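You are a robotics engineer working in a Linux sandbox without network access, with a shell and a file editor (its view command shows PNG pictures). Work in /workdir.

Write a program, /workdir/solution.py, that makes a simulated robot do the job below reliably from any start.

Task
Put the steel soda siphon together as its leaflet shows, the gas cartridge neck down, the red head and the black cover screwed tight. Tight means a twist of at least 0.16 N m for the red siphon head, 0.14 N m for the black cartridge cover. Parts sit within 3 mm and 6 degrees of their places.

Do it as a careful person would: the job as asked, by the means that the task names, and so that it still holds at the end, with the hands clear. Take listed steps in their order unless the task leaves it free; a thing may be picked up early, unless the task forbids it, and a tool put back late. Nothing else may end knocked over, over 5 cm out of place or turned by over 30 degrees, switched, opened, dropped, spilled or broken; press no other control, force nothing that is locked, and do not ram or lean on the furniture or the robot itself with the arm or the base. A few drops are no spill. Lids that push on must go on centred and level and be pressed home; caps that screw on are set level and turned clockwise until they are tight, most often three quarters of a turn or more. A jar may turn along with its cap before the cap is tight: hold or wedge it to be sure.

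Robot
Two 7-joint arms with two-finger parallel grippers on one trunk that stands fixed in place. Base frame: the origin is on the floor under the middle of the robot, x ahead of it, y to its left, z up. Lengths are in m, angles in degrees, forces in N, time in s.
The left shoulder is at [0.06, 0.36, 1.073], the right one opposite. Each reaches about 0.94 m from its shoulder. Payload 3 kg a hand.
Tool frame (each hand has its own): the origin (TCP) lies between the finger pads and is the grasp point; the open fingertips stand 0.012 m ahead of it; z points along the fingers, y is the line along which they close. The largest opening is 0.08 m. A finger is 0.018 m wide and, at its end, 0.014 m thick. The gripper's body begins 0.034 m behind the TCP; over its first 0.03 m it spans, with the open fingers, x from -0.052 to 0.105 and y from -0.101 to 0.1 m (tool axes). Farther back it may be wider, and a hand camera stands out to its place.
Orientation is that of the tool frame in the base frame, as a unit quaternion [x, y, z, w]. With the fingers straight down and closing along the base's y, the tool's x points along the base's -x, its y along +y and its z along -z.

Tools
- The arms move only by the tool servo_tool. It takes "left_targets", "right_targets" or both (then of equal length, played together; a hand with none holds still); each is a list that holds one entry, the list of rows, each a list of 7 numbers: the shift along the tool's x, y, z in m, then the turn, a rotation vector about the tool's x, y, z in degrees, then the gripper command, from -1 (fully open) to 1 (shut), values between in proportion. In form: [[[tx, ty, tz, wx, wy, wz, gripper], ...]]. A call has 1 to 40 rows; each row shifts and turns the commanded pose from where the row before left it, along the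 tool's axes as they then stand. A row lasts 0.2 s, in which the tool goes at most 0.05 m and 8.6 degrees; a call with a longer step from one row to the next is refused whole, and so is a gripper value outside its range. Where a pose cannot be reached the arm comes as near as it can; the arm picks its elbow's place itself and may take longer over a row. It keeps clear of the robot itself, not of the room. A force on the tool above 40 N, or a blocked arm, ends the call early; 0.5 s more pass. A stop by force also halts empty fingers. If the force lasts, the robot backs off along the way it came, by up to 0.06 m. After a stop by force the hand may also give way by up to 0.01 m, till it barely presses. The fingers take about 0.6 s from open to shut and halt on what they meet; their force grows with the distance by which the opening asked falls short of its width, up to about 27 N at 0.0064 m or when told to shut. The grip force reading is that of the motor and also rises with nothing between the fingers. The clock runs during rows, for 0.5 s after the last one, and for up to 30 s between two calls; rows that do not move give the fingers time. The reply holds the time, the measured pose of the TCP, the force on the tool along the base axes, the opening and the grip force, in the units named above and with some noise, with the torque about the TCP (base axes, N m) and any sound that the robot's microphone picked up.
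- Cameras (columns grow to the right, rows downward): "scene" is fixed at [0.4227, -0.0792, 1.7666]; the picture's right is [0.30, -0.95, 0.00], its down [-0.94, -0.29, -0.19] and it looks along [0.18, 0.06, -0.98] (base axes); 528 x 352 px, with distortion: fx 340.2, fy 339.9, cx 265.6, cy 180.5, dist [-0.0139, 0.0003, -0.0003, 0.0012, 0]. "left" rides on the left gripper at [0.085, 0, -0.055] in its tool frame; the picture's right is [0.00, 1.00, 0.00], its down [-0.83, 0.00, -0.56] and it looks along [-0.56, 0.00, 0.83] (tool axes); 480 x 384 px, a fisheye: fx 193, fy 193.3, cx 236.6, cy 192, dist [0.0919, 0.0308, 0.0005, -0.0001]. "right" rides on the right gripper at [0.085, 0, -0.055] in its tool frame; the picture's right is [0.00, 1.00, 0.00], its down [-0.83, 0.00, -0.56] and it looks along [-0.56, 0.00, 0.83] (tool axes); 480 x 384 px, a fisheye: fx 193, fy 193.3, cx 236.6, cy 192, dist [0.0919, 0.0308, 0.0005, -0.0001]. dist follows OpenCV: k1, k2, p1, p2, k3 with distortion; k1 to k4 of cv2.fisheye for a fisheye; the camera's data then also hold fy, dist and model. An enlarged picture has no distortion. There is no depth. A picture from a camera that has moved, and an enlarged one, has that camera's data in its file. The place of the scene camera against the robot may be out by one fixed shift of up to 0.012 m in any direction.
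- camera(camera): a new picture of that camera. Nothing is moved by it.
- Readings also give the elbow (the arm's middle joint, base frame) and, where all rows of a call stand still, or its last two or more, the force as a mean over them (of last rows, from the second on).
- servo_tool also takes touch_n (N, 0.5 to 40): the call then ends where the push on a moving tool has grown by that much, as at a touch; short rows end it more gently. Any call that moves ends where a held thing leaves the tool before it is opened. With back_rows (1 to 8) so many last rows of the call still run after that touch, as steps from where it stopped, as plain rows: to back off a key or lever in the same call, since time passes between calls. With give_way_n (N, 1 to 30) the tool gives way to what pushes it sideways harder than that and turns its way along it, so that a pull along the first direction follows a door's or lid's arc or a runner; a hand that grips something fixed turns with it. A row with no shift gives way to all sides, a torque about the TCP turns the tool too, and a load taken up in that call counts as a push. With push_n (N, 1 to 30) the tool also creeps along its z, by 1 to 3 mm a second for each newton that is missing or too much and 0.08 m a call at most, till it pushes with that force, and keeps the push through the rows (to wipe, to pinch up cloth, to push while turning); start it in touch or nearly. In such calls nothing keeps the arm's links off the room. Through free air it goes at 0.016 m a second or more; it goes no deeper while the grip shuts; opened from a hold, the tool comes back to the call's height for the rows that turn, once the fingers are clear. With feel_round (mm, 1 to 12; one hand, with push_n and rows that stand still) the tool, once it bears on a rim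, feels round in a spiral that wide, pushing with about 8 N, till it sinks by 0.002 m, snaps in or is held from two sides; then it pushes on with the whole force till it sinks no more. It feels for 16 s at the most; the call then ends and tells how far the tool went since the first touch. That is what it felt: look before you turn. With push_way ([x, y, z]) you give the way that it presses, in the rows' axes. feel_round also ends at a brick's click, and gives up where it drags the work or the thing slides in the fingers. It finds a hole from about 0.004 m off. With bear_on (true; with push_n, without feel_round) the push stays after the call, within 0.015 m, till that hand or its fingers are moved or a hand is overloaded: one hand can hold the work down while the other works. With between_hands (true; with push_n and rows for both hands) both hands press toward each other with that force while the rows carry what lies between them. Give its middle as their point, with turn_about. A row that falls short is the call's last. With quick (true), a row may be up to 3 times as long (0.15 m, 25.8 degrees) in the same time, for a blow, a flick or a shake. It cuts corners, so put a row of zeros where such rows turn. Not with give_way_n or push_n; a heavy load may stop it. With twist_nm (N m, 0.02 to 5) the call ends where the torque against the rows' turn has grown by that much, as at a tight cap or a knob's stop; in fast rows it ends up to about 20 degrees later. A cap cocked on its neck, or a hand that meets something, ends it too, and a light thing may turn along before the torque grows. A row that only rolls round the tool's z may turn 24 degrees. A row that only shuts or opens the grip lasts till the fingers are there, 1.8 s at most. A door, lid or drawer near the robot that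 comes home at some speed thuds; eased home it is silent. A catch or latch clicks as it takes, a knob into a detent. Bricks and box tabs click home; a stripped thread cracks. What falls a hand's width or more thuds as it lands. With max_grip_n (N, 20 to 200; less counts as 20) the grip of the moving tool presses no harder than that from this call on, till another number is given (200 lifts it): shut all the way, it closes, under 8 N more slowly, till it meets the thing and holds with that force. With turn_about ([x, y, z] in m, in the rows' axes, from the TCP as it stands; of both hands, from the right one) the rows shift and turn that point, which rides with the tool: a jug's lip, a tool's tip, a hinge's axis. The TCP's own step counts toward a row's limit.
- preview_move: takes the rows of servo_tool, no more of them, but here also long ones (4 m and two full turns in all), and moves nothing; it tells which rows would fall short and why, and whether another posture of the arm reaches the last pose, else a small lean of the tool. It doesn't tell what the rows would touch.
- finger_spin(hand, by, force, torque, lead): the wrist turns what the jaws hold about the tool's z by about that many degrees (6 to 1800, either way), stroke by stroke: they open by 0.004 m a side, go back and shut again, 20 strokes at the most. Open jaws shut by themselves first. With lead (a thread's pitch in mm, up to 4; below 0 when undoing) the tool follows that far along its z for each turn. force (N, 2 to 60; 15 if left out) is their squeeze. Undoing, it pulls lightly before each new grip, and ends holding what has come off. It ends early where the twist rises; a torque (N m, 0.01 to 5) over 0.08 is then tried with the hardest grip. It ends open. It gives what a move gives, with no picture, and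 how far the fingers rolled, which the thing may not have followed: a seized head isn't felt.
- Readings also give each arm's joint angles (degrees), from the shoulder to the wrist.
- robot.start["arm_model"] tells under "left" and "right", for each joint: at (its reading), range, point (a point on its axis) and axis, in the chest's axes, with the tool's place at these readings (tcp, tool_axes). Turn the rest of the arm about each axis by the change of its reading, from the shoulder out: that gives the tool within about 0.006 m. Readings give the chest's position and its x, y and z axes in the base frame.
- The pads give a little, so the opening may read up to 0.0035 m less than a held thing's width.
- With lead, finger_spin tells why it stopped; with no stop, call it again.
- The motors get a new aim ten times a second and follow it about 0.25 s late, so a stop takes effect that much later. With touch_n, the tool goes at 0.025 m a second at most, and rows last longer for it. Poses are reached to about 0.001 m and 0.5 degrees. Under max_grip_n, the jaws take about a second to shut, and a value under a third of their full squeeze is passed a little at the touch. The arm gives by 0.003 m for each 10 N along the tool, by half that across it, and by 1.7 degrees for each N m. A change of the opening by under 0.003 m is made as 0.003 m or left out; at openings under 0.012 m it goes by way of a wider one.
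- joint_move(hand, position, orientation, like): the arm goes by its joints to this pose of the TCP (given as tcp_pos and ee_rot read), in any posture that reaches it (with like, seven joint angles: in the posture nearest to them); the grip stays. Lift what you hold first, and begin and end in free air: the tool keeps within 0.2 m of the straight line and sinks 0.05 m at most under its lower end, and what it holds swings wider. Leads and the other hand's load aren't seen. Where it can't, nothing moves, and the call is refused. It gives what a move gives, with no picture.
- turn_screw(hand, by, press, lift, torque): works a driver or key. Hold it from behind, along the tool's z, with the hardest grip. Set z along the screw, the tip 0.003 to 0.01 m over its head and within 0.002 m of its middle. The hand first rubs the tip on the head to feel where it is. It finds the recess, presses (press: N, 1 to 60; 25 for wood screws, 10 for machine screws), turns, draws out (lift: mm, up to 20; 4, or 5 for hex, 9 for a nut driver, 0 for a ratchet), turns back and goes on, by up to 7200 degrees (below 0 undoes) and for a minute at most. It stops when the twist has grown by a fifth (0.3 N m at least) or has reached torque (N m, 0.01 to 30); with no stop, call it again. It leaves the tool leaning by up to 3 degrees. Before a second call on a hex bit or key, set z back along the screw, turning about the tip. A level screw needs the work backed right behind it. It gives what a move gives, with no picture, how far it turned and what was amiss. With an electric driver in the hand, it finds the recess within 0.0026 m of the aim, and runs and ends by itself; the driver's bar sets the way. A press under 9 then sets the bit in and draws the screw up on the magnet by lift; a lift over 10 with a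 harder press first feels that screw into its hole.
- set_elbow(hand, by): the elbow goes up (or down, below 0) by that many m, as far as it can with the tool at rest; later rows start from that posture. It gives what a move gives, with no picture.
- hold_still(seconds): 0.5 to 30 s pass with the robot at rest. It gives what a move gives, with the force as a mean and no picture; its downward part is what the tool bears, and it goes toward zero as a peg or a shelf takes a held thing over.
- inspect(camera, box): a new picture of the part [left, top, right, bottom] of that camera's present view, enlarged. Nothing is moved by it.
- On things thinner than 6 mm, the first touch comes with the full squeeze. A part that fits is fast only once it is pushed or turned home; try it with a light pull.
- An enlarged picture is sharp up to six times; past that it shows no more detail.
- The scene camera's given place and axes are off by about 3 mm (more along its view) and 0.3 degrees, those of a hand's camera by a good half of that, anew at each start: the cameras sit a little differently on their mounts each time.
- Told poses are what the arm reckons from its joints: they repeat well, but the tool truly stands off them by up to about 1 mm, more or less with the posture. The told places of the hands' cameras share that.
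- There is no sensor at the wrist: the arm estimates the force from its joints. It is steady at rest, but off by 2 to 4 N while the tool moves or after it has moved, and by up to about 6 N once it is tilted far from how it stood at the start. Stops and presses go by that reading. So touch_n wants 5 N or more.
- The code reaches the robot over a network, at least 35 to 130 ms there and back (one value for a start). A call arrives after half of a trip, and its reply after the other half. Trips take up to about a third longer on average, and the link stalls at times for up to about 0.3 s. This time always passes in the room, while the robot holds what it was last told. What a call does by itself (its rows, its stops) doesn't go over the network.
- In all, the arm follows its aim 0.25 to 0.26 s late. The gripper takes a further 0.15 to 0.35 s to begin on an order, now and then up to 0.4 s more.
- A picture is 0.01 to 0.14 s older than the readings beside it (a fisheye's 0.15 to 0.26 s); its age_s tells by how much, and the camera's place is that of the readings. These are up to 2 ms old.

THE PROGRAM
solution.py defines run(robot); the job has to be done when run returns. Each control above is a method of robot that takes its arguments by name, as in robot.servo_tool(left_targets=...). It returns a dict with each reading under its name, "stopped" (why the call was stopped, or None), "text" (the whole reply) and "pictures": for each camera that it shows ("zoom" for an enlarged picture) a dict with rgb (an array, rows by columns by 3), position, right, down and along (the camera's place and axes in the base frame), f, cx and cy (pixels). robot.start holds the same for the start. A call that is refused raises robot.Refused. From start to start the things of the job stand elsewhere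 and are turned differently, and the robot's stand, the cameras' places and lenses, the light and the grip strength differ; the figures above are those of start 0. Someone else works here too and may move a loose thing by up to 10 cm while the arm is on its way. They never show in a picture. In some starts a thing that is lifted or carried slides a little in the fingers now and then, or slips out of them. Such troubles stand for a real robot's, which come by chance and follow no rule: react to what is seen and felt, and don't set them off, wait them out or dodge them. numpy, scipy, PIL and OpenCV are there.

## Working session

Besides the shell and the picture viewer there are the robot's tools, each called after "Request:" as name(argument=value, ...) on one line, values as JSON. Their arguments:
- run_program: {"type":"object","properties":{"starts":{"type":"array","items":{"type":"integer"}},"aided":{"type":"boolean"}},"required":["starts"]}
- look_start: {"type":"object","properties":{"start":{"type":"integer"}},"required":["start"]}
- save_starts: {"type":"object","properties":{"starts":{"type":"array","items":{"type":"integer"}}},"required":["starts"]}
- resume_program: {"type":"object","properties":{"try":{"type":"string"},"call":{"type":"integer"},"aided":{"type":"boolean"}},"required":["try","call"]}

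Start 0 reads:
time: 0.0
left_tcp_pos: [0.5875, 0.2139, 1.0165]
left_ee_rot: [0.0, 1.0, 0.0, 0.001]
left_force: [0.0, 0.0, 0.0]
left_torque: [0.0, 0.0, 0.0]
left_finger_gap: 0.08
left_gripper_force: 0.2
left_joint angles: [9.9, 3.3, 5.6, 122.9, -0.4, 53.7, 15.7]
left_elbow: [0.157, 0.3351, 1.3838]
right_tcp_pos: [0.5946, -0.3648, 1.0545]
right_ee_rot: [0.0, 1.0, 0.0, 0.0]
right_force: [0.0, 0.0, 0.0]
right_torque: [0.0, 0.0, 0.0]
right_finger_gap: 0.08
right_gripper_force: 0.0
right_joint angles: [-0.1, -1.2, -0.4, 122.5, 0.0, 58.7, -0.6]
right_elbow: [0.1359, -0.3609, 1.391]
chest position: [0.0, 0.0, 1.073]
chest axes: [[1.0, 0.0, 0.0], [0.0, 1.0, 0.0], [0.0, 0.0, 1.0]]
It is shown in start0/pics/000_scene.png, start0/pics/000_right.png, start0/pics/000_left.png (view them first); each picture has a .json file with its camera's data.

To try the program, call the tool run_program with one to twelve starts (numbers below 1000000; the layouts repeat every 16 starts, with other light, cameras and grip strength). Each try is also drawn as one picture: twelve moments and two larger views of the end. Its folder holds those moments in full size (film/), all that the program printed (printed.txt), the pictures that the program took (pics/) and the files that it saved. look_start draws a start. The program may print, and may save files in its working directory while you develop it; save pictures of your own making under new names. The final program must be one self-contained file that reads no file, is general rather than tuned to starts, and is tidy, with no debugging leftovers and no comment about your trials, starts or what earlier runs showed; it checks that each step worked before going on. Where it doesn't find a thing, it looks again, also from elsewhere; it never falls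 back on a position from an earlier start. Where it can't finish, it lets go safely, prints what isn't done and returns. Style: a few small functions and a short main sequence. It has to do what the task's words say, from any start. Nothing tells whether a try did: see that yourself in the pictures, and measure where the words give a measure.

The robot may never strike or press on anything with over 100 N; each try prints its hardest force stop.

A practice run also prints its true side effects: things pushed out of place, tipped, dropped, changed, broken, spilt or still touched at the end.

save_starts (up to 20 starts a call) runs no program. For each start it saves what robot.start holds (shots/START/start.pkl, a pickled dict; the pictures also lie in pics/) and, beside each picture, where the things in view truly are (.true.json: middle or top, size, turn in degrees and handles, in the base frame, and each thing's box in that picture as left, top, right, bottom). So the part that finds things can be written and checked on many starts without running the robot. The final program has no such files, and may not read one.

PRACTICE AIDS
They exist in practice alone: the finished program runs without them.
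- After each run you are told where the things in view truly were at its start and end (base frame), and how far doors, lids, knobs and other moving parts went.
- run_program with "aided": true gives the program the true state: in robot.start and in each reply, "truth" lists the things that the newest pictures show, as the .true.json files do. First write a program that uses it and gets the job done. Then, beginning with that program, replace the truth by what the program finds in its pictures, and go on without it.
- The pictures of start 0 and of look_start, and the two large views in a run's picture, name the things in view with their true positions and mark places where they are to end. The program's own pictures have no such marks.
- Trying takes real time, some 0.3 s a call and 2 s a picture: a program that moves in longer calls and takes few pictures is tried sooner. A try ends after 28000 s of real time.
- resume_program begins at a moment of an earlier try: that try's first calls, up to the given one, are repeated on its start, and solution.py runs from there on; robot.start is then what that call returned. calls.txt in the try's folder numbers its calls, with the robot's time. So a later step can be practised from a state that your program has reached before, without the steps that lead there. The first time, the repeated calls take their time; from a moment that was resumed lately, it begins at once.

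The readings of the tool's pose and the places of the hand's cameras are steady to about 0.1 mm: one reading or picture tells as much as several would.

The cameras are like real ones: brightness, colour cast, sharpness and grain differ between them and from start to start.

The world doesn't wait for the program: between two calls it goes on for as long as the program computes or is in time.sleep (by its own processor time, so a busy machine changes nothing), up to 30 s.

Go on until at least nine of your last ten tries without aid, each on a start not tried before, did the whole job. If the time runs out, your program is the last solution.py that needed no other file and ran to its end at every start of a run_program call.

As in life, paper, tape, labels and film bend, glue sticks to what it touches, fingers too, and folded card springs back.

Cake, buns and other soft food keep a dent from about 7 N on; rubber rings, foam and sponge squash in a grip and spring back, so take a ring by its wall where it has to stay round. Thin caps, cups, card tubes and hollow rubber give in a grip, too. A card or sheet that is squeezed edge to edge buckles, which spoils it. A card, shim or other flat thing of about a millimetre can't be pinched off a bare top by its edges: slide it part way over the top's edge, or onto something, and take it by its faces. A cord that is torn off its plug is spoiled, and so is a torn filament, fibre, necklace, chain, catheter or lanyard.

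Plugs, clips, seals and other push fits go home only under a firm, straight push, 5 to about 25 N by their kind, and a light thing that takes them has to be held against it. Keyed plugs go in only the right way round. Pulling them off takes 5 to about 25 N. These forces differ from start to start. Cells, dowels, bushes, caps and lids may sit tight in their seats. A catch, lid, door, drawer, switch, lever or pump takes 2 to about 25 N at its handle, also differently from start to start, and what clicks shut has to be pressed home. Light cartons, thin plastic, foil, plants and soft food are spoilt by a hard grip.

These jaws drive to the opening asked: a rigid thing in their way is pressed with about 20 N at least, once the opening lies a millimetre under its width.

```bash
cd /workdir; ls -laR . | head -50; cat start0/pics/*.json; nproc; python3 -c "import cv2, scipy, numpy; print(cv2.__version__, scipy.__version__, numpy.__version__)"; pip list 2>/dev/null
```

```text
.:
total 16
drwxr-xr-x  4 agent agent 4096 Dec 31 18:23 .
drwxr-xr-x 22 root  root  4096 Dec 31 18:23 ..
drwxr-xr-x  2 agent agent 4096 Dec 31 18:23 pics
drwxr-xr-x  3 agent agent 4096 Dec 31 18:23 start0

./pics:
total 8
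drwxr-xr-x 2 agent agent 4096 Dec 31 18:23 .
drwxr-xr-x 4 agent agent 4096 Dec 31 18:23 ..

./start0:
total 12
drwxr-xr-x 3 agent agent 4096 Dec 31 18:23 .
drwxr-xr-x 4 agent agent 4096 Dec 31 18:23 ..
drwxr-xr-x 2 agent agent 4096 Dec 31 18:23 pics

./start0/pics:
total 860
drwxr-xr-x 2 agent agent   4096 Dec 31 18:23 .
drwxr-xr-x 3 agent agent   4096 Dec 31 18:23 ..
-rw-r--r-- 1 agent agent    271 Jan  1  1970 000_left.json
-rw-r--r-- 1 agent agent 292839 Jan  1  1970 000_left.png
-rw-r--r-- 1 agent agent    273 Jan  1  1970 000_right.json
-rw-r--r-- 1 agent agent 268525 Jan  1  1970 000_right.png
-rw-r--r-- 1 agent agent    278 Jan  1  1970 000_scene.json
-rw-r--r-- 1 agent agent 293376 Jan  1  1970 000_scene.png
{"position": [0.5022, 0.2142, 1.0717], "right": [0.0005, 1.0, 0.0013], "down": [0.8267, -0.0012, 0.5626], "along": [0.5626, 0.0007, -0.8267], "f": 193.0, "cx": 236.6, "cy": 192.0, "fy": 193.3, "dist": [0.0919, 0.0308, 0.0005, -0.0001], "model": "fisheye", "age_s": 0.173}{"position": [0.5098, -0.3644, 1.1099], "right": [-0.0009, 1.0, 0.0022], "down": [0.8273, -0.0005, 0.5618], "along": [0.5618, 0.0023, -0.8273], "f": 193.0, "cx": 236.6, "cy": 192.0, "fy": 193.3, "dist": [0.0919, 0.0308, 0.0005, -0.0001], "model": "fisheye", "age_s": 0.213}{"position": [0.4227, -0.0792, 1.7666], "right": [0.2987, -0.9544, 0.0], "down": [-0.9378, -0.2935, -0.1856], "along": [0.1771, 0.0554, -0.9826], "f": 340.2, "cx": 265.6, "cy": 180.5, "fy": 339.9, "dist": [-0.0139, 0.0003, -0.0003, 0.0012, 0], "model": "radial", "age_s": 0.027}2
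4.12.0 1.16.1 2.3.5
```

View /workdir/start0/pics/000_scene.png

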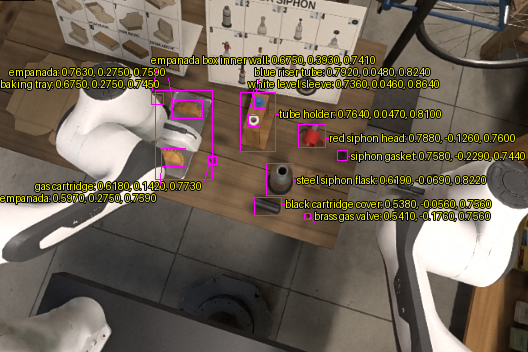

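View /workdir/start0/pics/000_right.png

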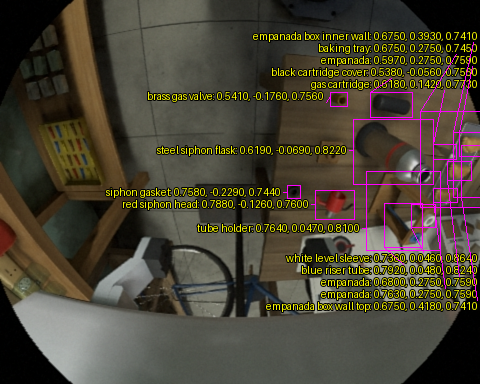

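View /workdir/start0/pics/000_left.png

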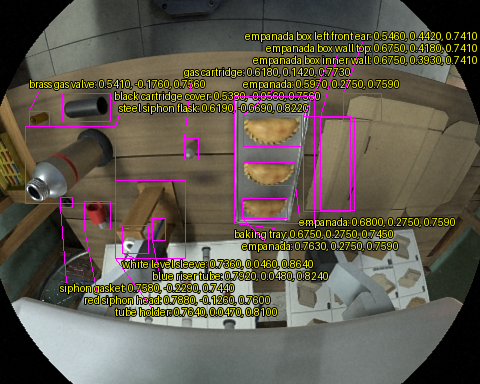

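Request:
save_starts(starts=[0,1,2,3,4,5,6,7,8,9,10,11,12,13,14,15])

```text
shots/0: start.pkl, pics/000_scene.true.json, pics/000_right.true.json, pics/000_left.true.json
shots/1: start.pkl, pics/000_scene.true.json, pics/000_right.true.json, pics/000_left.true.json
shots/2: start.pkl, pics/000_scene.true.json, pics/000_right.true.json, pics/000_left.true.json
shots/3: start.pkl, pics/000_scene.true.json, pics/000_right.true.json, pics/000_left.true.json
shots/4: start.pkl, pics/000_scene.true.json, pics/000_right.true.json, pics/000_left.true.json
shots/5: start.pkl, pics/000_scene.true.json, pics/000_right.true.json, pics/000_left.true.json
shots/6: start.pkl, pics/000_scene.true.json, pics/000_right.true.json, pics/000_left.true.json
shots/7: start.pkl, pics/000_scene.true.json, pics/000_right.true.json, pics/000_left.true.json
shots/8: start.pkl, pics/000_scene.true.json, pics/000_right.true.json, pics/000_left.true.json
shots/9: start.pkl, pics/000_scene.true.json, pics/000_right.true.json, pics/000_left.true.json
shots/10: start.pkl, pics/000_scene.true.json, pics/000_right.true.json, pics/000_left.true.json
shots/11: start.pkl, pics/000_scene.true.json, pics/000_right.true.json, pics/000_left.true.json
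shots/12: start.pkl, pics/000_scene.true.json, pics/000_right.true.json, pics/000_left.true.json
shots/13: start.pkl, pics/000_scene.true.json, pics/000_right.true.json, pics/000_left.true.json
shots/14: start.pkl, pics/000_scene.true.json, pics/000_right.true.json, pics/000_left.true.json
shots/15: start.pkl, pics/000_scene.true.json, pics/000_right.true.json, pics/000_left.true.json
```

```bash
cd /workdir; ls shots/0 shots/0/pics; cat shots/0/pics/000_scene.true.json; python3 -c "
import pickle
d=pickle.load(open('shots/0/start.pkl','rb'))
for k,v in d.items():
    if k=='pictures':
        for c,p in v.items(): print(c,{kk:(vv if kk!='rgb' else vv.shape) for kk,vv in p.items()})
    else: print(k,repr(v))
"
```

```text
shots/0:
pics
start.pkl

shots/0/pics:
000_left.json
000_left.png
000_left.true.json
000_right.json
000_right.png
000_right.true.json
000_scene.json
000_scene.png
000_scene.true.json
{"time_s": 0.0, "things": [{"name": "steel siphon flask", "centre": [0.619, -0.069, 0.822], "size": [0.08, 0.08, 0.165], "yaw": 106.0, "tilt": 0, "foot_top_z": [0.74, 0.905], "box": [266, 163, 293, 195]}, {"name": "white level sleeve", "centre": [0.736, 0.046, 0.864], "size": [0.03, 0.028, 0.048], "yaw": -88.0, "tilt": 0, "foot_top_z": [0.84, 0.888], "box": [248, 115, 259, 126]}, {"name": "blue riser tube", "centre": [0.792, 0.048, 0.824], "size": [0.03, 0.03, 0.139], "yaw": -88.0, "tilt": 0, "foot_top_z": [0.755, 0.894], "box": [254, 97, 265, 108]}, {"name": "siphon gasket", "centre": [0.758, -0.229, 0.744], "size": [0.03, 0.028, 0.008], "yaw": 133.0, "tilt": 0, "foot_top_z": [0.74, 0.748], "box": [337, 150, 347, 160]}, {"name": "brass gas valve", "centre": [0.541, -0.176, 0.756], "size": [0.018, 0.018, 0.032], "yaw": 177.0, "tilt": 0, "foot_top_z": [0.74, 0.772], "box":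 [304, 213, 310, 219]}, {"name": "gas cartridge", "centre": [0.618, 0.142, 0.773], "size": [0.018, 0.018, 0.066], "yaw": -106.0, "tilt": 0, "foot_top_z": [0.74, 0.806], "box": [208, 156, 216, 164]}, {"name": "red siphon head", "centre": [0.788, -0.126, 0.76], "size": [0.098, 0.042, 0.064], "yaw": 85.0, "tilt": 90, "foot_top_z": [0.723, 0.797], "box": [298, 124, 325, 147]}, {"name": "black cartridge cover", "centre": [0.538, -0.056, 0.756], "size": [0.032, 0.032, 0.078], "yaw": -92.0, "tilt": 90, "foot_top_z": [0.74, 0.772], "box": [254, 197, 281, 215]}, {"name": "empanada", "centre": [0.597, 0.275, 0.759], "size": [0.096, 0.048, 0.03], "yaw": -86.0, "tilt": 0, "foot_top_z": [0.744, 0.774], "box": [161, 148, 185, 166]}, {"name": "empanada", "centre": [0.68, 0.275, 0.759], "size": [0.097, 0.048, 0.03], "yaw": -93.0, "tilt": 0, "foot_top_z": [0.744, 0.774]}, {"name": "baking tray", "centre": [0.675, 0.275, 0.745], "size": [0.125, 0.27, 0.01], "yaw": -90.0, "tilt": 0, "foot_top_z": [0.74, 0.75], "box": [155, 90, 212, 179]}, {"name": "empanada", "centre": [0.763, 0.275, 0.759], "size": [0.096, 0.048, 0.03], "yaw": -88.0, "tilt": 0, "foot_top_z": [0.744, 0.774], "box": [172, 100, 202, 118]}, {"name": "tube holder", "centre": [0.764, 0.047, 0.81], "size": [0.08, 0.13, 0.14], "yaw": -88.0, "tilt": 0, "foot_top_z": [0.74, 0.88], "box": [240, 92, 275, 151]}, {"name": "empanada box inner wall", "centre": [0.675, 0.393, 0.741], "handles": [[0.675, 0.379, 0.741]], "moves": "turns", "axis": [-1.0, 0.0, 0.0], "pivot": [0.675, 0.415, 0.741], "now": 0.0, "shut_open": [90.0, 0.0], "box": [151, 93, 163, 104]}, {"name": "empanada box wall top", "centre": [0.675, 0.418, 0.741], "moves": "turns", "axis": [-1.0, 0.0, 0.0], "pivot": [0.675, 0.422, 0.741], "now": -0.0, "shut_open": [90.0, 0.0]},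 {"name": "empanada box left front ear", "centre": [0.546, 0.442, 0.741], "handles": [[0.555, 0.419, 0.741]], "moves": "turns", "axis": [-1.0, 0.0, 0.0], "pivot": [0.545, 0.47, 0.741], "now": -0.0, "shut_open": [90.0, 0.0]}]}stopped None
text 'time: 0.0\nleft_tcp_pos: [0.5875, 0.2139, 1.0165]\nleft_ee_rot: [0.0, 1.0, 0.0, 0.001]\nleft_force: [0.0, 0.0, 0.0]\nleft_torque: [0.0, 0.0, 0.0]\nleft_finger_gap: 0.08\nleft_gripper_force: 0.2\nleft_joint angles: [9.9, 3.3, 5.6, 122.9, -0.4, 53.7, 15.7]\nleft_elbow: [0.157, 0.3351, 1.3838]\nright_tcp_pos: [0.5946, -0.3648, 1.0545]\nright_ee_rot: [0.0, 1.0, 0.0, 0.0]\nright_force: [0.0, 0.0, 0.0]\nright_torque: [0.0, 0.0, 0.0]\nright_finger_gap: 0.08\nright_gripper_force: 0.0\nright_joint angles: [-0.1, -1.2, -0.4, 122.5, 0.0, 58.7, -0.6]\nright_elbow: [0.1359, -0.3609, 1.391]\nchest position: [0.0, 0.0, 1.073]\nchest axes: [[1.0, 0.0, 0.0], [0.0, 1.0, 0.0], [0.0, 0.0, 1.0]]'
time 0.0
left_tcp_pos [0.5875, 0.2139, 1.0165]
left_ee_rot [0.0, 1.0, 0.0, 0.001]
left_force [0.0, 0.0, 0.0]
left_torque [0.0, 0.0, 0.0]
left_finger_gap 0.08
left_gripper_force 0.2
left_joint angles [9.9, 3.3, 5.6, 122.9, -0.4, 53.7, 15.7]
left_elbow [0.157, 0.3351, 1.3838]
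right_tcp_pos [0.5946, -0.3648, 1.0545]
right_ee_rot [0.0, 1.0, 0.0, 0.0]
right_force [0.0, 0.0, 0.0]
right_torque [0.0, 0.0, 0.0]
right_finger_gap 0.08
right_gripper_force 0.0
right_joint angles [-0.1, -1.2, -0.4, 122.5, 0.0, 58.7, -0.6]
right_elbow [0.1359, -0.3609, 1.391]
chest position [0.0, 0.0, 1.073]
chest axes [[1.0, 0.0, 0.0], [0.0, 1.0, 0.0], [0.0, 0.0, 1.0]]
scene {'position': array([ 0.4227, -0.0792,  1.7666]), 'right': array([ 0.2987, -0.9544,  0.    ]), 'down': array([-0.9378, -0.2935, -0.1856]), 'along': array([ 0.1771,  0.0554, -0.9826]), 'f': 340.2, 'cx': 265.6, 'cy': 180.5, 'fy': 339.9, 'dist': array([-0.0139,  0.0003, -0.0003,  0.0012,  0.    ]), 'model': 'radial', 'age_s': 0.027, 'rgb': (352, 528, 3)}
right {'position': array([ 0.5098, -0.3644,  1.1099]), 'right': array([-9.0e-04,  1.0e+00,  2.2e-03]), 'down': array([ 8.273e-01, -5.000e-04,  5.618e-01]), 'along': array([ 0.5618,  0.0023, -0.8273]), 'f': 193.0, 'cx': 236.6, 'cy': 192.0, 'fy': 193.3, 'dist': array([ 0.0919,  0.0308,  0.0005, -0.0001]), 'model': 'fisheye', 'age_s': 0.213, 'rgb': (384, 480, 3)}
left {'position': array([0.5022, 0.2142, 1.0717]), 'right': array([5.0e-04, 1.0e+00, 1.3e-03]), 'down': array([ 0.8267, -0.0012,  0.5626]), 'along': array([ 5.626e-01,  7.000e-04, -8.267e-01]), 'f': 193.0, 'cx': 236.6, 'cy': 192.0, 'fy': 193.3, 'dist': array([ 0.0919,  0.0308,  0.0005, -0.0001]), 'model': 'fisheye', 'age_s': 0.173, 'rgb': (384, 480, 3)}
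arm_model {'left': {'at': [9.91, 3.29, 5.61, 122.93, -0.38, 53.73, 15.7], 'range': [[-164.0, 164.0], [-99.0, 99.0], [-164.0, 164.0], [6.0, 174.0], [-164.0, 164.0], [-33.0, 179.0], [-209.0, 119.0]], 'point': [[0.06, 0.36, 0.0], [0.06, 0.36, 0.0], [0.0779, 0.3569, 0.3155], [0.1572, 0.3348, 0.3108], [0.5025, 0.238, 0.1505], [0.5025, 0.238, 0.1505], [0.5873, 0.2141, 0.0436]], 'axis': [[0.0, 0.0, -1.0], [0.1721, 0.9851, 0.0], [-0.0566, 0.0099, -0.9984], [0.2675, 0.9635, -0.0056], [-0.7766, 0.2191, 0.5907], [0.2713, 0.9625, -0.0003], [-0.001, 0.0005, 1.0]], 'slides': [False, False, False, False, False, False, False], 'tcp': [0.5874, 0.214, -0.0564], 'tool_axes': [[-1.0, 0.0007, -0.001], [0.0007, 1.0, -0.0005], [0.001, -0.0005, -1.0]]}, 'right': {'at': [-0.13, -1.22, -0.42, 122.54, 0.03, 58.68, -0.6], 'range': [[-164.0, 164.0], [-99.0, 99.0], [-164.0, 164.0], [6.0, 174.0], [-164.0, 164.0], [-33.0, 179.0], [-209.0, 119.0]], 'point': [[0.06, -0.36, 0.0], [0.06, -0.36, 0.0], [0.0533, -0.36, 0.3159], [0.1358, -0.3608, 0.3177], [0.5067, -0.3643, 0.1885], [0.5067, -0.3643, 0.1885], [0.5946, -0.3651, 0.0815]], 'axis': [[0.0, 0.0, 1.0], [0.0022, 1.0, 0.0], [-0.0212, 0.0, 0.9998], [0.0095, 1.0, 0.0002], [0.8542, -0.0081, -0.5199], [0.0098, 1.0, 0.0006], [-0.0002, 0.0006, -1.0]], 'slides': [False, False, False, False, False, False, False], 'tcp': [0.5946, -0.365, -0.0185], 'tool_axes': [[-1.0, -0.0008, 0.0002], [-0.0008, 1.0, 0.0006], [-0.0002, 0.0006, -1.0]]}}
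```

```bash
cd /workdir; mkdir -p dev; python3 -c "
from PIL import Image
for g in range(2):
    W=Image.new('RGB',(528*3,352*3))
    for i in range(8):
        im=Image.open(f'shots/{g*8+i}/pics/000_scene.png')
        W.paste(im,((i%3)*528,(i//3)*352))
    W.save(f'dev/m{g}.png')
"
```

```text
(no output)
```

View /workdir/dev/m0.png

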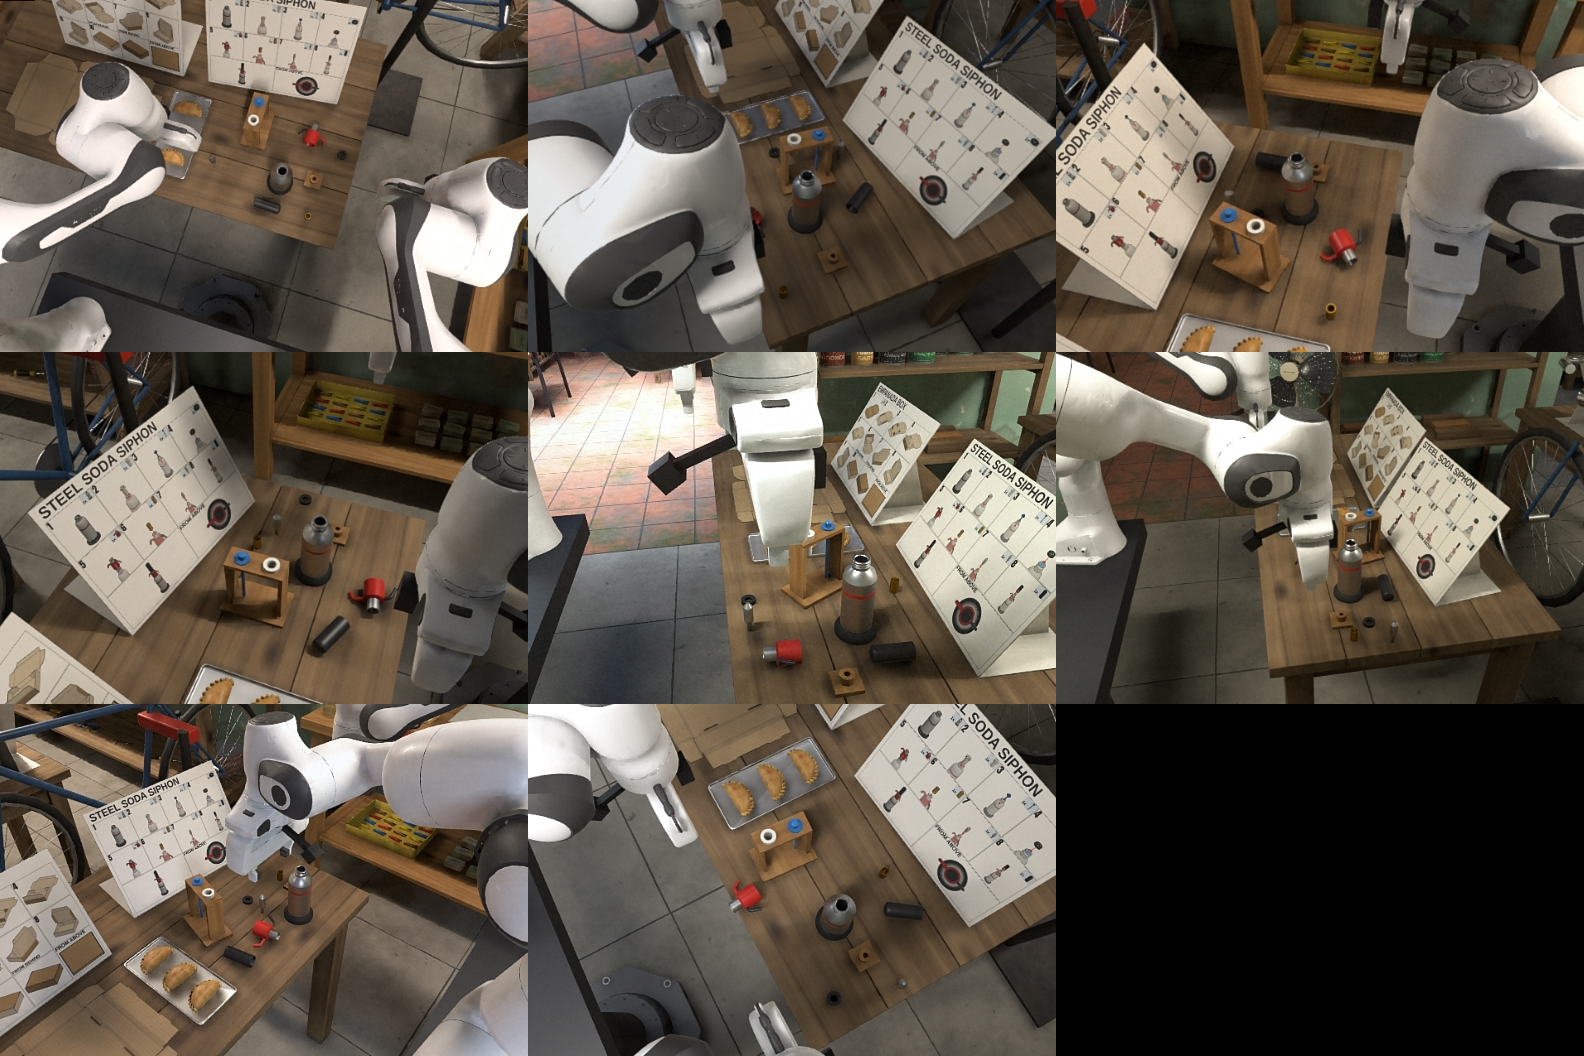

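View /workdir/dev/m1.png

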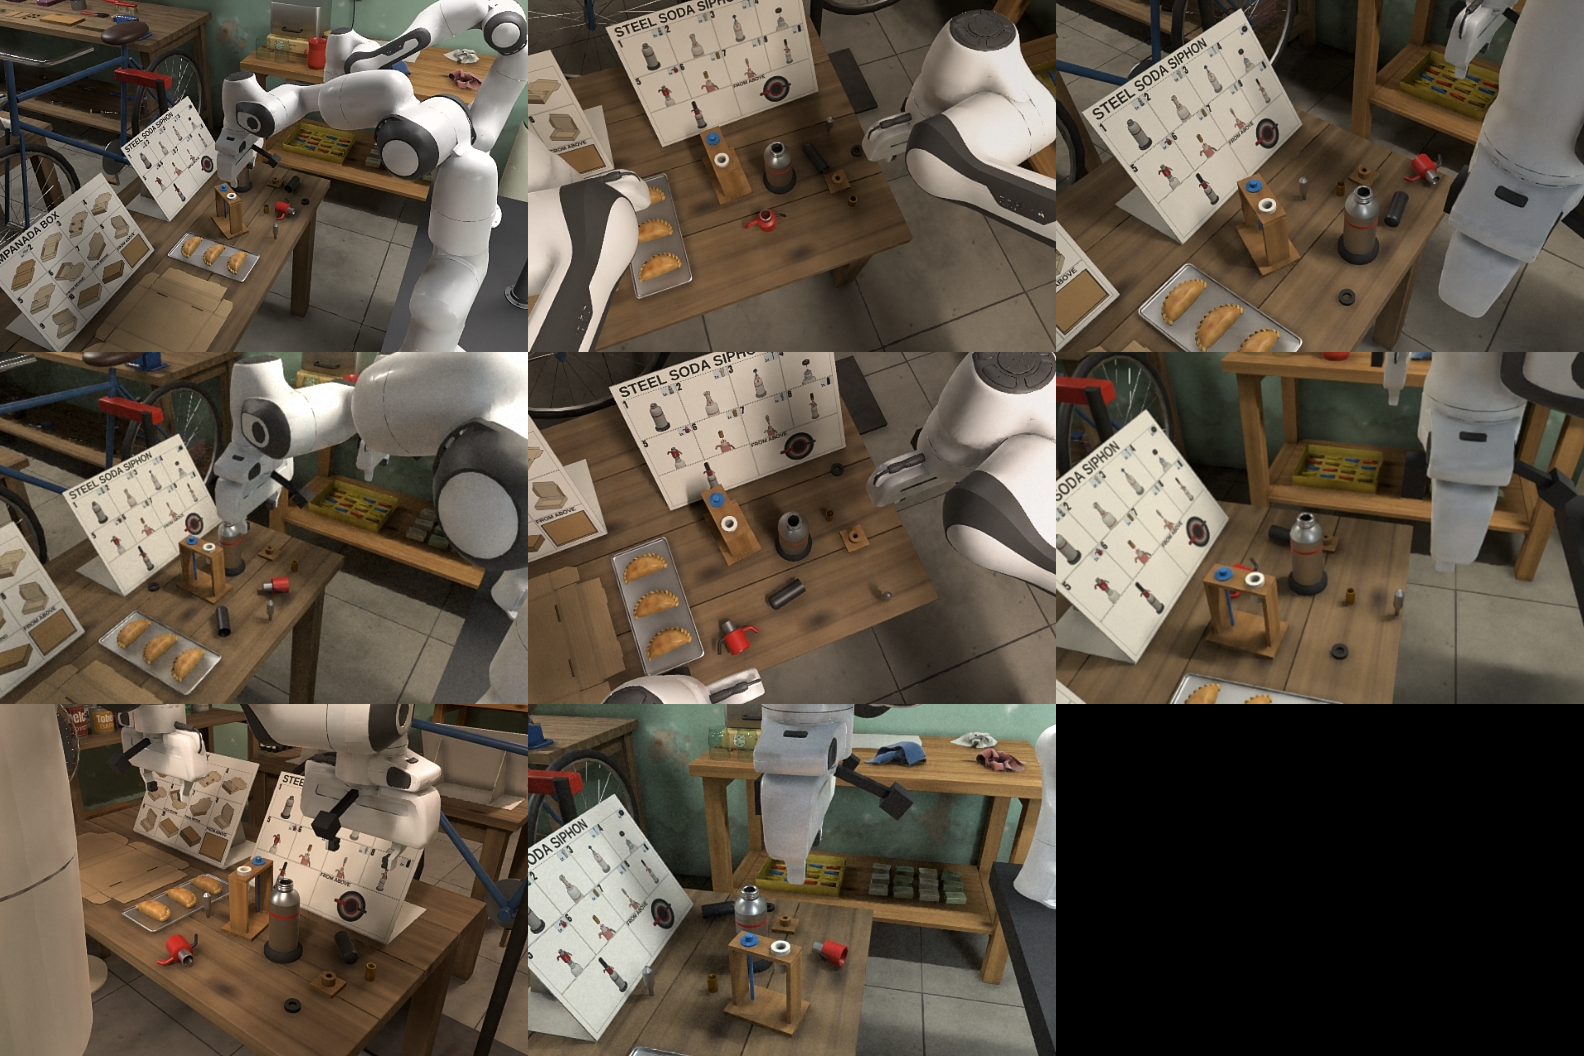

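```bash
cd /workdir; python3 -c "
import json,pickle
for s in range(16):
    th={}
    for c in ['scene','left','right']:
        for t in json.load(open(f'shots/{s}/pics/000_{c}.true.json'))['things']:
            th[t['name']]=t
    d=pickle.load(open(f'shots/{s}/start.pkl','rb'))
    print('---',s,d['left_tcp_pos'],d['right_tcp_pos'],d['chest position'],d['scene']['position'])
    for n in ['steel siphon flask','white level sleeve','blue riser tube','tube holder','siphon gasket','brass gas valve','gas cartridge','red siphon head','black cartridge cover']:
        t=th.get(n)
        if t: print('  ',n[:14].ljust(14),t['centre'],t['size'],t['yaw'],t['tilt'],t['foot_top_z'])
        else: print('  ',n,'MISSING')
"
```

```text
Traceback (most recent call last):
  File "<string>", line 9, in <module>
    print('---',s,d['left_tcp_pos'],d['right_tcp_pos'],d['chest position'],d['scene']['position'])
                                                                           ~^^^^^^^^^
KeyError: 'scene'
```

```bash
cd /workdir; python3 -c "
import json,pickle
for s in range(16):
    th={}
    for c in ['scene','left','right']:
        for t in json.load(open(f'shots/{s}/pics/000_{c}.true.json'))['things']:
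            th[t['name']]=t
    d=pickle.load(open(f'shots/{s}/start.pkl','rb'))
    print('---',s,d['left_tcp_pos'],d['right_tcp_pos'],d['chest position'], [k for k,v in d.items() if isinstance(v,dict)], [n for n in th if 'empan' not in n and n not in ['steel siphon flask','white level sleeve','blue riser tube','tube holder','siphon gasket','brass gas valve','gas cartridge','red siphon head','black cartridge cover','baking tray']])
    for n in ['steel siphon flask','white level sleeve','blue riser tube','tube holder','siphon gasket','brass gas valve','gas cartridge','red siphon head','black cartridge cover','baking tray']:
        t=th.get(n)
        if t: print('  ',n[:14].ljust(14),t['centre'],t['size'] if s<2 else '',t['yaw'],t['tilt'],t['foot_top_z'])
        else: print('  ',n,'MISSING')
"
```

```text
--- 0 [0.5875, 0.2139, 1.0165] [0.5946, -0.3648, 1.0545] [0.0, 0.0, 1.073] ['pictures', 'arm_model'] []
   steel siphon f [0.619, -0.069, 0.822] [0.08, 0.08, 0.165] 106.0 0 [0.74, 0.905]
   white level sl [0.736, 0.046, 0.864] [0.03, 0.028, 0.048] -88.0 0 [0.84, 0.888]
   blue riser tub [0.792, 0.048, 0.824] [0.03, 0.03, 0.139] -88.0 0 [0.755, 0.894]
   tube holder    [0.764, 0.047, 0.81] [0.08, 0.13, 0.14] -88.0 0 [0.74, 0.88]
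   siphon gasket  [0.758, -0.229, 0.744] [0.03, 0.028, 0.008] 133.0 0 [0.74, 0.748]
   brass gas valv [0.541, -0.176, 0.756] [0.018, 0.018, 0.032] 177.0 0 [0.74, 0.772]
   gas cartridge  [0.618, 0.142, 0.773] [0.018, 0.018, 0.066] -106.0 0 [0.74, 0.806]
   red siphon hea [0.788, -0.126, 0.76] [0.098, 0.042, 0.064] 85.0 90 [0.723, 0.797]
   black cartridg [0.538, -0.056, 0.756] [0.032, 0.032, 0.078] -92.0 90 [0.74, 0.772]
   baking tray    [0.675, 0.275, 0.745] [0.125, 0.27, 0.01] -90.0 0 [0.74, 0.75]
--- 1 [0.6135, 0.2463, 1.0557] [0.5316, -0.161, 1.0616] [0.0, -0.0001, 1.0731] ['pictures', 'arm_model'] ['cartridge holder']
   steel siphon f [0.741, 0.052, 0.822] [0.08, 0.08, 0.165] -168.0 0 [0.74, 0.905]
   white level sl [0.758, 0.164, 0.864] [0.03, 0.028, 0.048] -95.0 0 [0.84, 0.888]
   blue riser tub [0.814, 0.159, 0.824] [0.03, 0.03, 0.139] -95.0 0 [0.755, 0.894]
   tube holder    [0.786, 0.161, 0.81] [0.08, 0.13, 0.14] -95.0 0 [0.74, 0.88]
   siphon gasket  [0.743, 0.256, 0.744] [0.03, 0.028, 0.008] 14.0 0 [0.74, 0.748]
   brass gas valv [0.631, -0.097, 0.756] [0.018, 0.018, 0.032] 44.0 0 [0.74, 0.772]
   gas cartridge  [0.886, 0.183, 0.773] [0.018, 0.018, 0.066] 83.0 0 [0.74, 0.806]
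   red siphon hea [0.624, 0.079, 0.772] [0.098, 0.042, 0.064] -74.0 0 [0.74, 0.804]
   black cartridg [0.878, 0.05, 0.756] [0.032, 0.032, 0.078] 33.0 90 [0.74, 0.772]
   baking tray    [0.775, 0.375, 0.745] [0.125, 0.27, 0.01] -90.0 0 [0.74, 0.75]
--- 2 [0.4793, 0.3078, 1.0386] [0.568, -0.1028, 1.0641] [-0.0001, 0.0, 1.073] ['pictures', 'arm_model'] ['cartridge holder']
   steel siphon f [0.715, 0.042, 0.822]  -87.0 0 [0.74, 0.905]
   white level sl [0.747, 0.194, 0.864]  -105.0 0 [0.84, 0.888]
   blue riser tub [0.801, 0.179, 0.824]  -105.0 0 [0.755, 0.894]
   tube holder    [0.774, 0.187, 0.81]  -105.0 0 [0.74, 0.88]
   siphon gasket  [0.798, 0.075, 0.744]  173.0 0 [0.74, 0.748]
   brass gas valv [0.603, 0.257, 0.756]  75.0 0 [0.74, 0.772]
   gas cartridge  [0.854, 0.07, 0.773]  26.0 0 [0.74, 0.806]
   red siphon hea [0.605, 0.128, 0.76]  -144.0 90 [0.723, 0.797]
   black cartridg [0.803, -0.068, 0.756]  179.0 90 [0.74, 0.772]
   baking tray    [0.725, 0.375, 0.745]  -90.0 0 [0.74, 0.75]
--- 3 [0.4819, 0.3319, 1.0323] [0.638, -0.1257, 1.1118] [-0.0, 0.0001, 1.0729] ['pictures', 'arm_model'] ['cartridge holder']
   steel siphon f [0.677, 0.096, 0.822]  23.0 0 [0.74, 0.905]
   white level sl [0.733, 0.208, 0.864]  -89.0 0 [0.84, 0.888]
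   blue riser tub [0.789, 0.209, 0.824]  -89.0 0 [0.755, 0.894]
   tube holder    [0.761, 0.208, 0.81]  -89.0 0 [0.74, 0.88]
   siphon gasket  [0.751, -0.095, 0.744]  -176.0 0 [0.74, 0.748]
   brass gas valv [0.811, 0.074, 0.756]  162.0 0 [0.74, 0.772]
   gas cartridge  [0.783, 0.025, 0.773]  71.0 0 [0.74, 0.806]
   red siphon hea [0.547, 0.13, 0.76]  -171.0 90 [0.723, 0.797]
   black cartridg [0.605, 0.236, 0.756]  65.0 90 [0.74, 0.772]
   baking tray    [0.675, 0.425, 0.745]  -90.0 0 [0.74, 0.75]
--- 4 [0.4881, 0.1966, 1.1147] [0.5734, -0.3248, 1.1209] [-0.0, 0.0001, 1.0731] ['pictures', 'arm_model'] ['cartridge holder']
   steel siphon f [0.758, -0.093, 0.822]  -93.0 0 [0.74, 0.905]
   white level sl [0.69, 0.036, 0.864]  -61.0 0 [0.84, 0.888]
   blue riser tub [0.739, 0.062, 0.824]  -61.0 0 [0.755, 0.894]
   tube holder    [0.714, 0.049, 0.81]  -61.0 0 [0.74, 0.88]
   siphon gasket  [0.568, 0.03, 0.744]  82.0 0 [0.74, 0.748]
   brass gas valv [0.872, 0.007, 0.756]  -16.0 0 [0.74, 0.772]
   gas cartridge  [0.561, -0.055, 0.773]  160.0 0 [0.74, 0.806]
   red siphon hea [0.609, -0.143, 0.76]  -93.0 90 [0.723, 0.797]
   black cartridg [0.797, -0.175, 0.756]  177.0 90 [0.74, 0.772]
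   baking tray    [0.725, 0.225, 0.745]  -90.0 0 [0.74, 0.75]
--- 5 [0.5505, 0.3532, 1.0377] [0.6076, -0.2112, 1.0432] [0.0001, -0.0001, 1.073] ['pictures', 'arm_model'] ['cartridge holder']
   steel siphon f [0.745, 0.031, 0.822]  -160.0 0 [0.74, 0.905]
   white level sl [0.777, 0.173, 0.864]  -77.0 0 [0.84, 0.888]
   blue riser tub [0.831, 0.186, 0.824]  -77.0 0 [0.755, 0.894]
   tube holder MISSING
   siphon gasket  [0.771, -0.084, 0.744]  113.0 0 [0.74, 0.748]
   brass gas valv [0.723, -0.128, 0.756]  -162.0 0 [0.74, 0.772]
   gas cartridge  [0.81, -0.149, 0.773]  -111.0 0 [0.74, 0.806]
   red siphon hea [0.664, 0.147, 0.76]  174.0 90 [0.723, 0.797]
   black cartridg [0.839, 0.017, 0.756]  -95.0 90 [0.74, 0.772]
   baking tray    [0.725, 0.375, 0.745]  -90.0 0 [0.74, 0.75]
--- 6 [0.5112, 0.232, 1.0957] [0.6092, -0.2042, 1.0489] [-0.0, -0.0001, 1.0731] ['pictures', 'arm_model'] ['cartridge holder']
   steel siphon f [0.58, 0.02, 0.822]  -88.0 0 [0.74, 0.905]
   white level sl [0.715, 0.217, 0.864]  -106.0 0 [0.84, 0.888]
   blue riser tub [0.769, 0.202, 0.824]  -106.0 0 [0.755, 0.894]
   tube holder    [0.742, 0.209, 0.81]  -106.0 0 [0.74, 0.88]
   siphon gasket  [0.724, 0.066, 0.744]  -24.0 0 [0.74, 0.748]
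   brass gas valv [0.709, -0.065, 0.756]  -19.0 0 [0.74, 0.772]
   gas cartridge  [0.663, 0.075, 0.773]  44.0 0 [0.74, 0.806]
   red siphon hea [0.594, 0.141, 0.76]  -82.0 90 [0.723, 0.797]
   black cartridg [0.601, 0.242, 0.756]  12.0 90 [0.74, 0.772]
   baking tray    [0.675, 0.375, 0.745]  -90.0 0 [0.74, 0.75]
--- 7 [0.5032, 0.1833, 1.0458] [0.4891, -0.2672, 1.0533] [0.0, 0.0001, 1.073] ['pictures', 'arm_model'] ['cartridge holder']
   steel siphon f [0.688, -0.073, 0.822]  82.0 0 [0.74, 0.905]
   white level sl [0.637, 0.112, 0.864]  -94.0 0 [0.84, 0.888]
   blue riser tub [0.692, 0.108, 0.824]  -94.0 0 [0.755, 0.894]
   tube holder    [0.664, 0.11, 0.81]  -94.0 0 [0.74, 0.88]
   siphon gasket  [0.608, -0.209, 0.744]  41.0 0 [0.74, 0.748]
   brass gas valv [0.832, -0.033, 0.756]  -166.0 0 [0.74, 0.772]
   gas cartridge  [0.734, -0.248, 0.773]  -114.0 0 [0.74, 0.806]
   red siphon hea [0.542, 0.059, 0.76]  -83.0 90 [0.723, 0.797]
   black cartridg [0.823, -0.123, 0.756]  144.0 90 [0.74, 0.772]
   baking tray    [0.725, 0.275, 0.745]  -90.0 0 [0.74, 0.75]
--- 8 [0.6245, 0.1986, 1.0788] [0.5285, -0.3103, 1.0471] [-0.0, 0.0001, 1.0731] ['pictures', 'arm_model'] ['cartridge holder']
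   steel siphon f [0.814, -0.147, 0.822]  -171.0 0 [0.74, 0.905]
   white level sl [0.728, 0.085, 0.864]  -125.0 0 [0.84, 0.888]
   blue riser tub [0.774, 0.054, 0.824]  -125.0 0 [0.755, 0.894]
   tube holder    [0.751, 0.069, 0.81]  -125.0 0 [0.74, 0.88]
   siphon gasket  [0.56, -0.157, 0.744]  108.0 0 [0.74, 0.748]
   brass gas valv [0.666, -0.045, 0.756]  -84.0 0 [0.74, 0.772]
   gas cartridge  [0.582, 0.065, 0.773]  -132.0 0 [0.74, 0.806]
   red siphon hea [0.602, -0.066, 0.76]  -91.0 90 [0.723, 0.797]
   black cartridg [0.638, -0.226, 0.756]  -92.0 90 [0.74, 0.772]
   baking tray    [0.725, 0.225, 0.745]  -90.0 0 [0.74, 0.75]
--- 9 [0.6404, 0.2784, 1.0767] [0.6205, -0.2485, 1.0298] [-0.0, 0.0002, 1.0731] ['pictures', 'arm_model'] ['cartridge holder']
   steel siphon f [0.758, -0.04, 0.822]  73.0 0 [0.74, 0.905]
   white level sl [0.778, 0.074, 0.864]  -85.0 0 [0.84, 0.888]
   blue riser tub [0.834, 0.079, 0.824]  -85.0 0 [0.755, 0.894]
   tube holder MISSING
   siphon gasket  [0.765, -0.241, 0.744]  148.0 0 [0.74, 0.748]
   brass gas valv [0.644, -0.178, 0.756]  51.0 0 [0.74, 0.772]
   gas cartridge  [0.84, -0.196, 0.773]  -147.0 0 [0.74, 0.806]
   red siphon hea [0.662, 0.024, 0.772]  -91.0 0 [0.74, 0.804]
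   black cartridg [0.776, -0.136, 0.756]  14.0 90 [0.74, 0.772]
   baking tray    [0.725, 0.275, 0.745]  -90.0 0 [0.74, 0.75]
--- 10 [0.4393, 0.3127, 1.1096] [0.6144, -0.1051, 1.0493] [0.0001, 0.0, 1.0729] ['pictures', 'arm_model'] ['cartridge holder']
   steel siphon f [0.668, 0.15, 0.822]  -179.0 0 [0.74, 0.905]
   white level sl [0.792, 0.255, 0.864]  -115.0 0 [0.84, 0.888]
   blue riser tub [0.843, 0.231, 0.824]  -115.0 0 [0.755, 0.894]
   tube holder MISSING
   siphon gasket  [0.627, 0.253, 0.744]  12.0 0 [0.74, 0.748]
   brass gas valv [0.772, 0.053, 0.756]  7.0 0 [0.74, 0.772]
   gas cartridge  [0.827, 0.108, 0.773]  13.0 0 [0.74, 0.806]
   red siphon hea [0.646, -0.093, 0.76]  -121.0 90 [0.723, 0.797]
   black cartridg [0.649, 0.036, 0.756]  103.0 90 [0.74, 0.772]
   baking tray MISSING
--- 11 [0.5451, 0.1348, 1.102] [0.4667, -0.2809, 1.0396] [-0.0, 0.0, 1.073] ['pictures', 'arm_model'] ['cartridge holder']
   steel siphon f [0.765, -0.057, 0.822]  -87.0 0 [0.74, 0.905]
   white level sl [0.747, 0.049, 0.864]  -92.0 0 [0.84, 0.888]
   blue riser tub [0.803, 0.048, 0.824]  -92.0 0 [0.755, 0.894]
   tube holder    [0.775, 0.049, 0.81]  -92.0 0 [0.74, 0.88]
   siphon gasket  [0.886, 0.124, 0.744]  -169.0 0 [0.74, 0.748]
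   brass gas valv [0.61, -0.143, 0.756]  39.0 0 [0.74, 0.772]
   gas cartridge  [0.564, 0.055, 0.773]  -49.0 0 [0.74, 0.806]
   red siphon hea [0.611, -0.041, 0.76]  131.0 90 [0.723, 0.797]
   black cartridg [0.652, 0.13, 0.756]  -48.0 90 [0.74, 0.772]
   baking tray    [0.725, 0.275, 0.745]  -90.0 0 [0.74, 0.75]
--- 12 [0.5021, 0.3039, 1.0289] [0.6685, -0.1189, 1.0925] [-0.0001, -0.0, 1.073] ['pictures', 'arm_model'] ['cartridge holder']
   steel siphon f [0.743, 0.061, 0.822]  -160.0 0 [0.74, 0.905]
   white level sl [0.788, 0.173, 0.864]  -83.0 0 [0.84, 0.888]
   blue riser tub [0.843, 0.179, 0.824]  -83.0 0 [0.755, 0.894]
   tube holder    [0.815, 0.176, 0.81]  -83.0 0 [0.74, 0.88]
   siphon gasket  [0.867, -0.095, 0.744]  17.0 0 [0.74, 0.748]
   brass gas valv [0.769, -0.033, 0.756]  107.0 0 [0.74, 0.772]
   gas cartridge  [0.561, -0.068, 0.773]  39.0 0 [0.74, 0.806]
   red siphon hea [0.603, 0.242, 0.76]  98.0 90 [0.723, 0.797]
   black cartridg [0.643, 0.117, 0.756]  102.0 90 [0.74, 0.772]
   baking tray    [0.725, 0.375, 0.745]  -90.0 0 [0.74, 0.75]
--- 13 [0.4938, 0.2004, 1.101] [0.5923, -0.3039, 1.0547] [0.0, -0.0, 1.073] ['pictures', 'arm_model'] ['cartridge holder']
   steel siphon f [0.716, -0.044, 0.822]  89.0 0 [0.74, 0.905]
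   white level sl [0.762, 0.111, 0.864]  -95.0 0 [0.84, 0.888]
   blue riser tub [0.818, 0.106, 0.824]  -95.0 0 [0.755, 0.894]
   tube holder    [0.79, 0.109, 0.81]  -95.0 0 [0.74, 0.88]
   siphon gasket  [0.62, 0.113, 0.744]  41.0 0 [0.74, 0.748]
   brass gas valv [0.623, -0.009, 0.756]  -142.0 0 [0.74, 0.772]
   gas cartridge  [0.532, 0.006, 0.773]  73.0 0 [0.74, 0.806]
   red siphon hea [0.832, -0.005, 0.76]  -108.0 90 [0.723, 0.797]
   black cartridg [0.792, -0.161, 0.756]  168.0 90 [0.74, 0.772]
   baking tray    [0.725, 0.275, 0.745]  -90.0 0 [0.74, 0.75]
--- 14 [0.5858, 0.1759, 1.0619] [0.6209, -0.2188, 1.0449] [-0.0, -0.0001, 1.0731] ['pictures', 'arm_model'] ['cartridge holder']
   steel siphon f [0.682, -0.035, 0.822]  -97.0 0 [0.74, 0.905]
   white level sl [0.692, 0.083, 0.864]  -80.0 0 [0.84, 0.888]
   blue riser tub [0.748, 0.093, 0.824]  -80.0 0 [0.755, 0.894]
   tube holder    [0.72, 0.088, 0.81]  -80.0 0 [0.74, 0.88]
   siphon gasket  [0.568, -0.15, 0.744]  -159.0 0 [0.74, 0.748]
   brass gas valv [0.725, -0.212, 0.756]  66.0 0 [0.74, 0.772]
   gas cartridge  [0.67, 0.179, 0.773]  8.0 0 [0.74, 0.806]
   red siphon hea [0.524, 0.1, 0.76]  -17.0 90 [0.723, 0.797]
   black cartridg [0.761, -0.135, 0.756]  -132.0 90 [0.74, 0.772]
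   baking tray    [0.675, 0.275, 0.745]  -90.0 0 [0.74, 0.75]
--- 15 [0.5443, 0.2976, 1.1085] [0.6295, -0.1068, 1.0333] [0.0001, 0.0001, 1.073] ['pictures', 'arm_model'] ['cartridge holder']
   steel siphon f [0.691, 0.061, 0.822]  -101.0 0 [0.74, 0.905]
   white level sl [0.602, 0.192, 0.864]  -102.0 0 [0.84, 0.888]
   blue riser tub [0.657, 0.181, 0.824]  -102.0 0 [0.755, 0.894]
   tube holder    [0.629, 0.186, 0.81]  -102.0 0 [0.74, 0.88]
   siphon gasket  [0.711, -0.13, 0.744]  -15.0 0 [0.74, 0.748]
   brass gas valv [0.739, 0.158, 0.756]  166.0 0 [0.74, 0.772]
   gas cartridge  [0.843, 0.194, 0.773]  -86.0 0 [0.74, 0.806]
   red siphon hea [0.545, 0.024, 0.76]  72.0 90 [0.723, 0.797]
   black cartridg [0.812, -0.08, 0.756]  -152.0 90 [0.74, 0.772]
   baking tray    [0.675, 0.375, 0.745]  -90.0 0 [0.74, 0.75]
```

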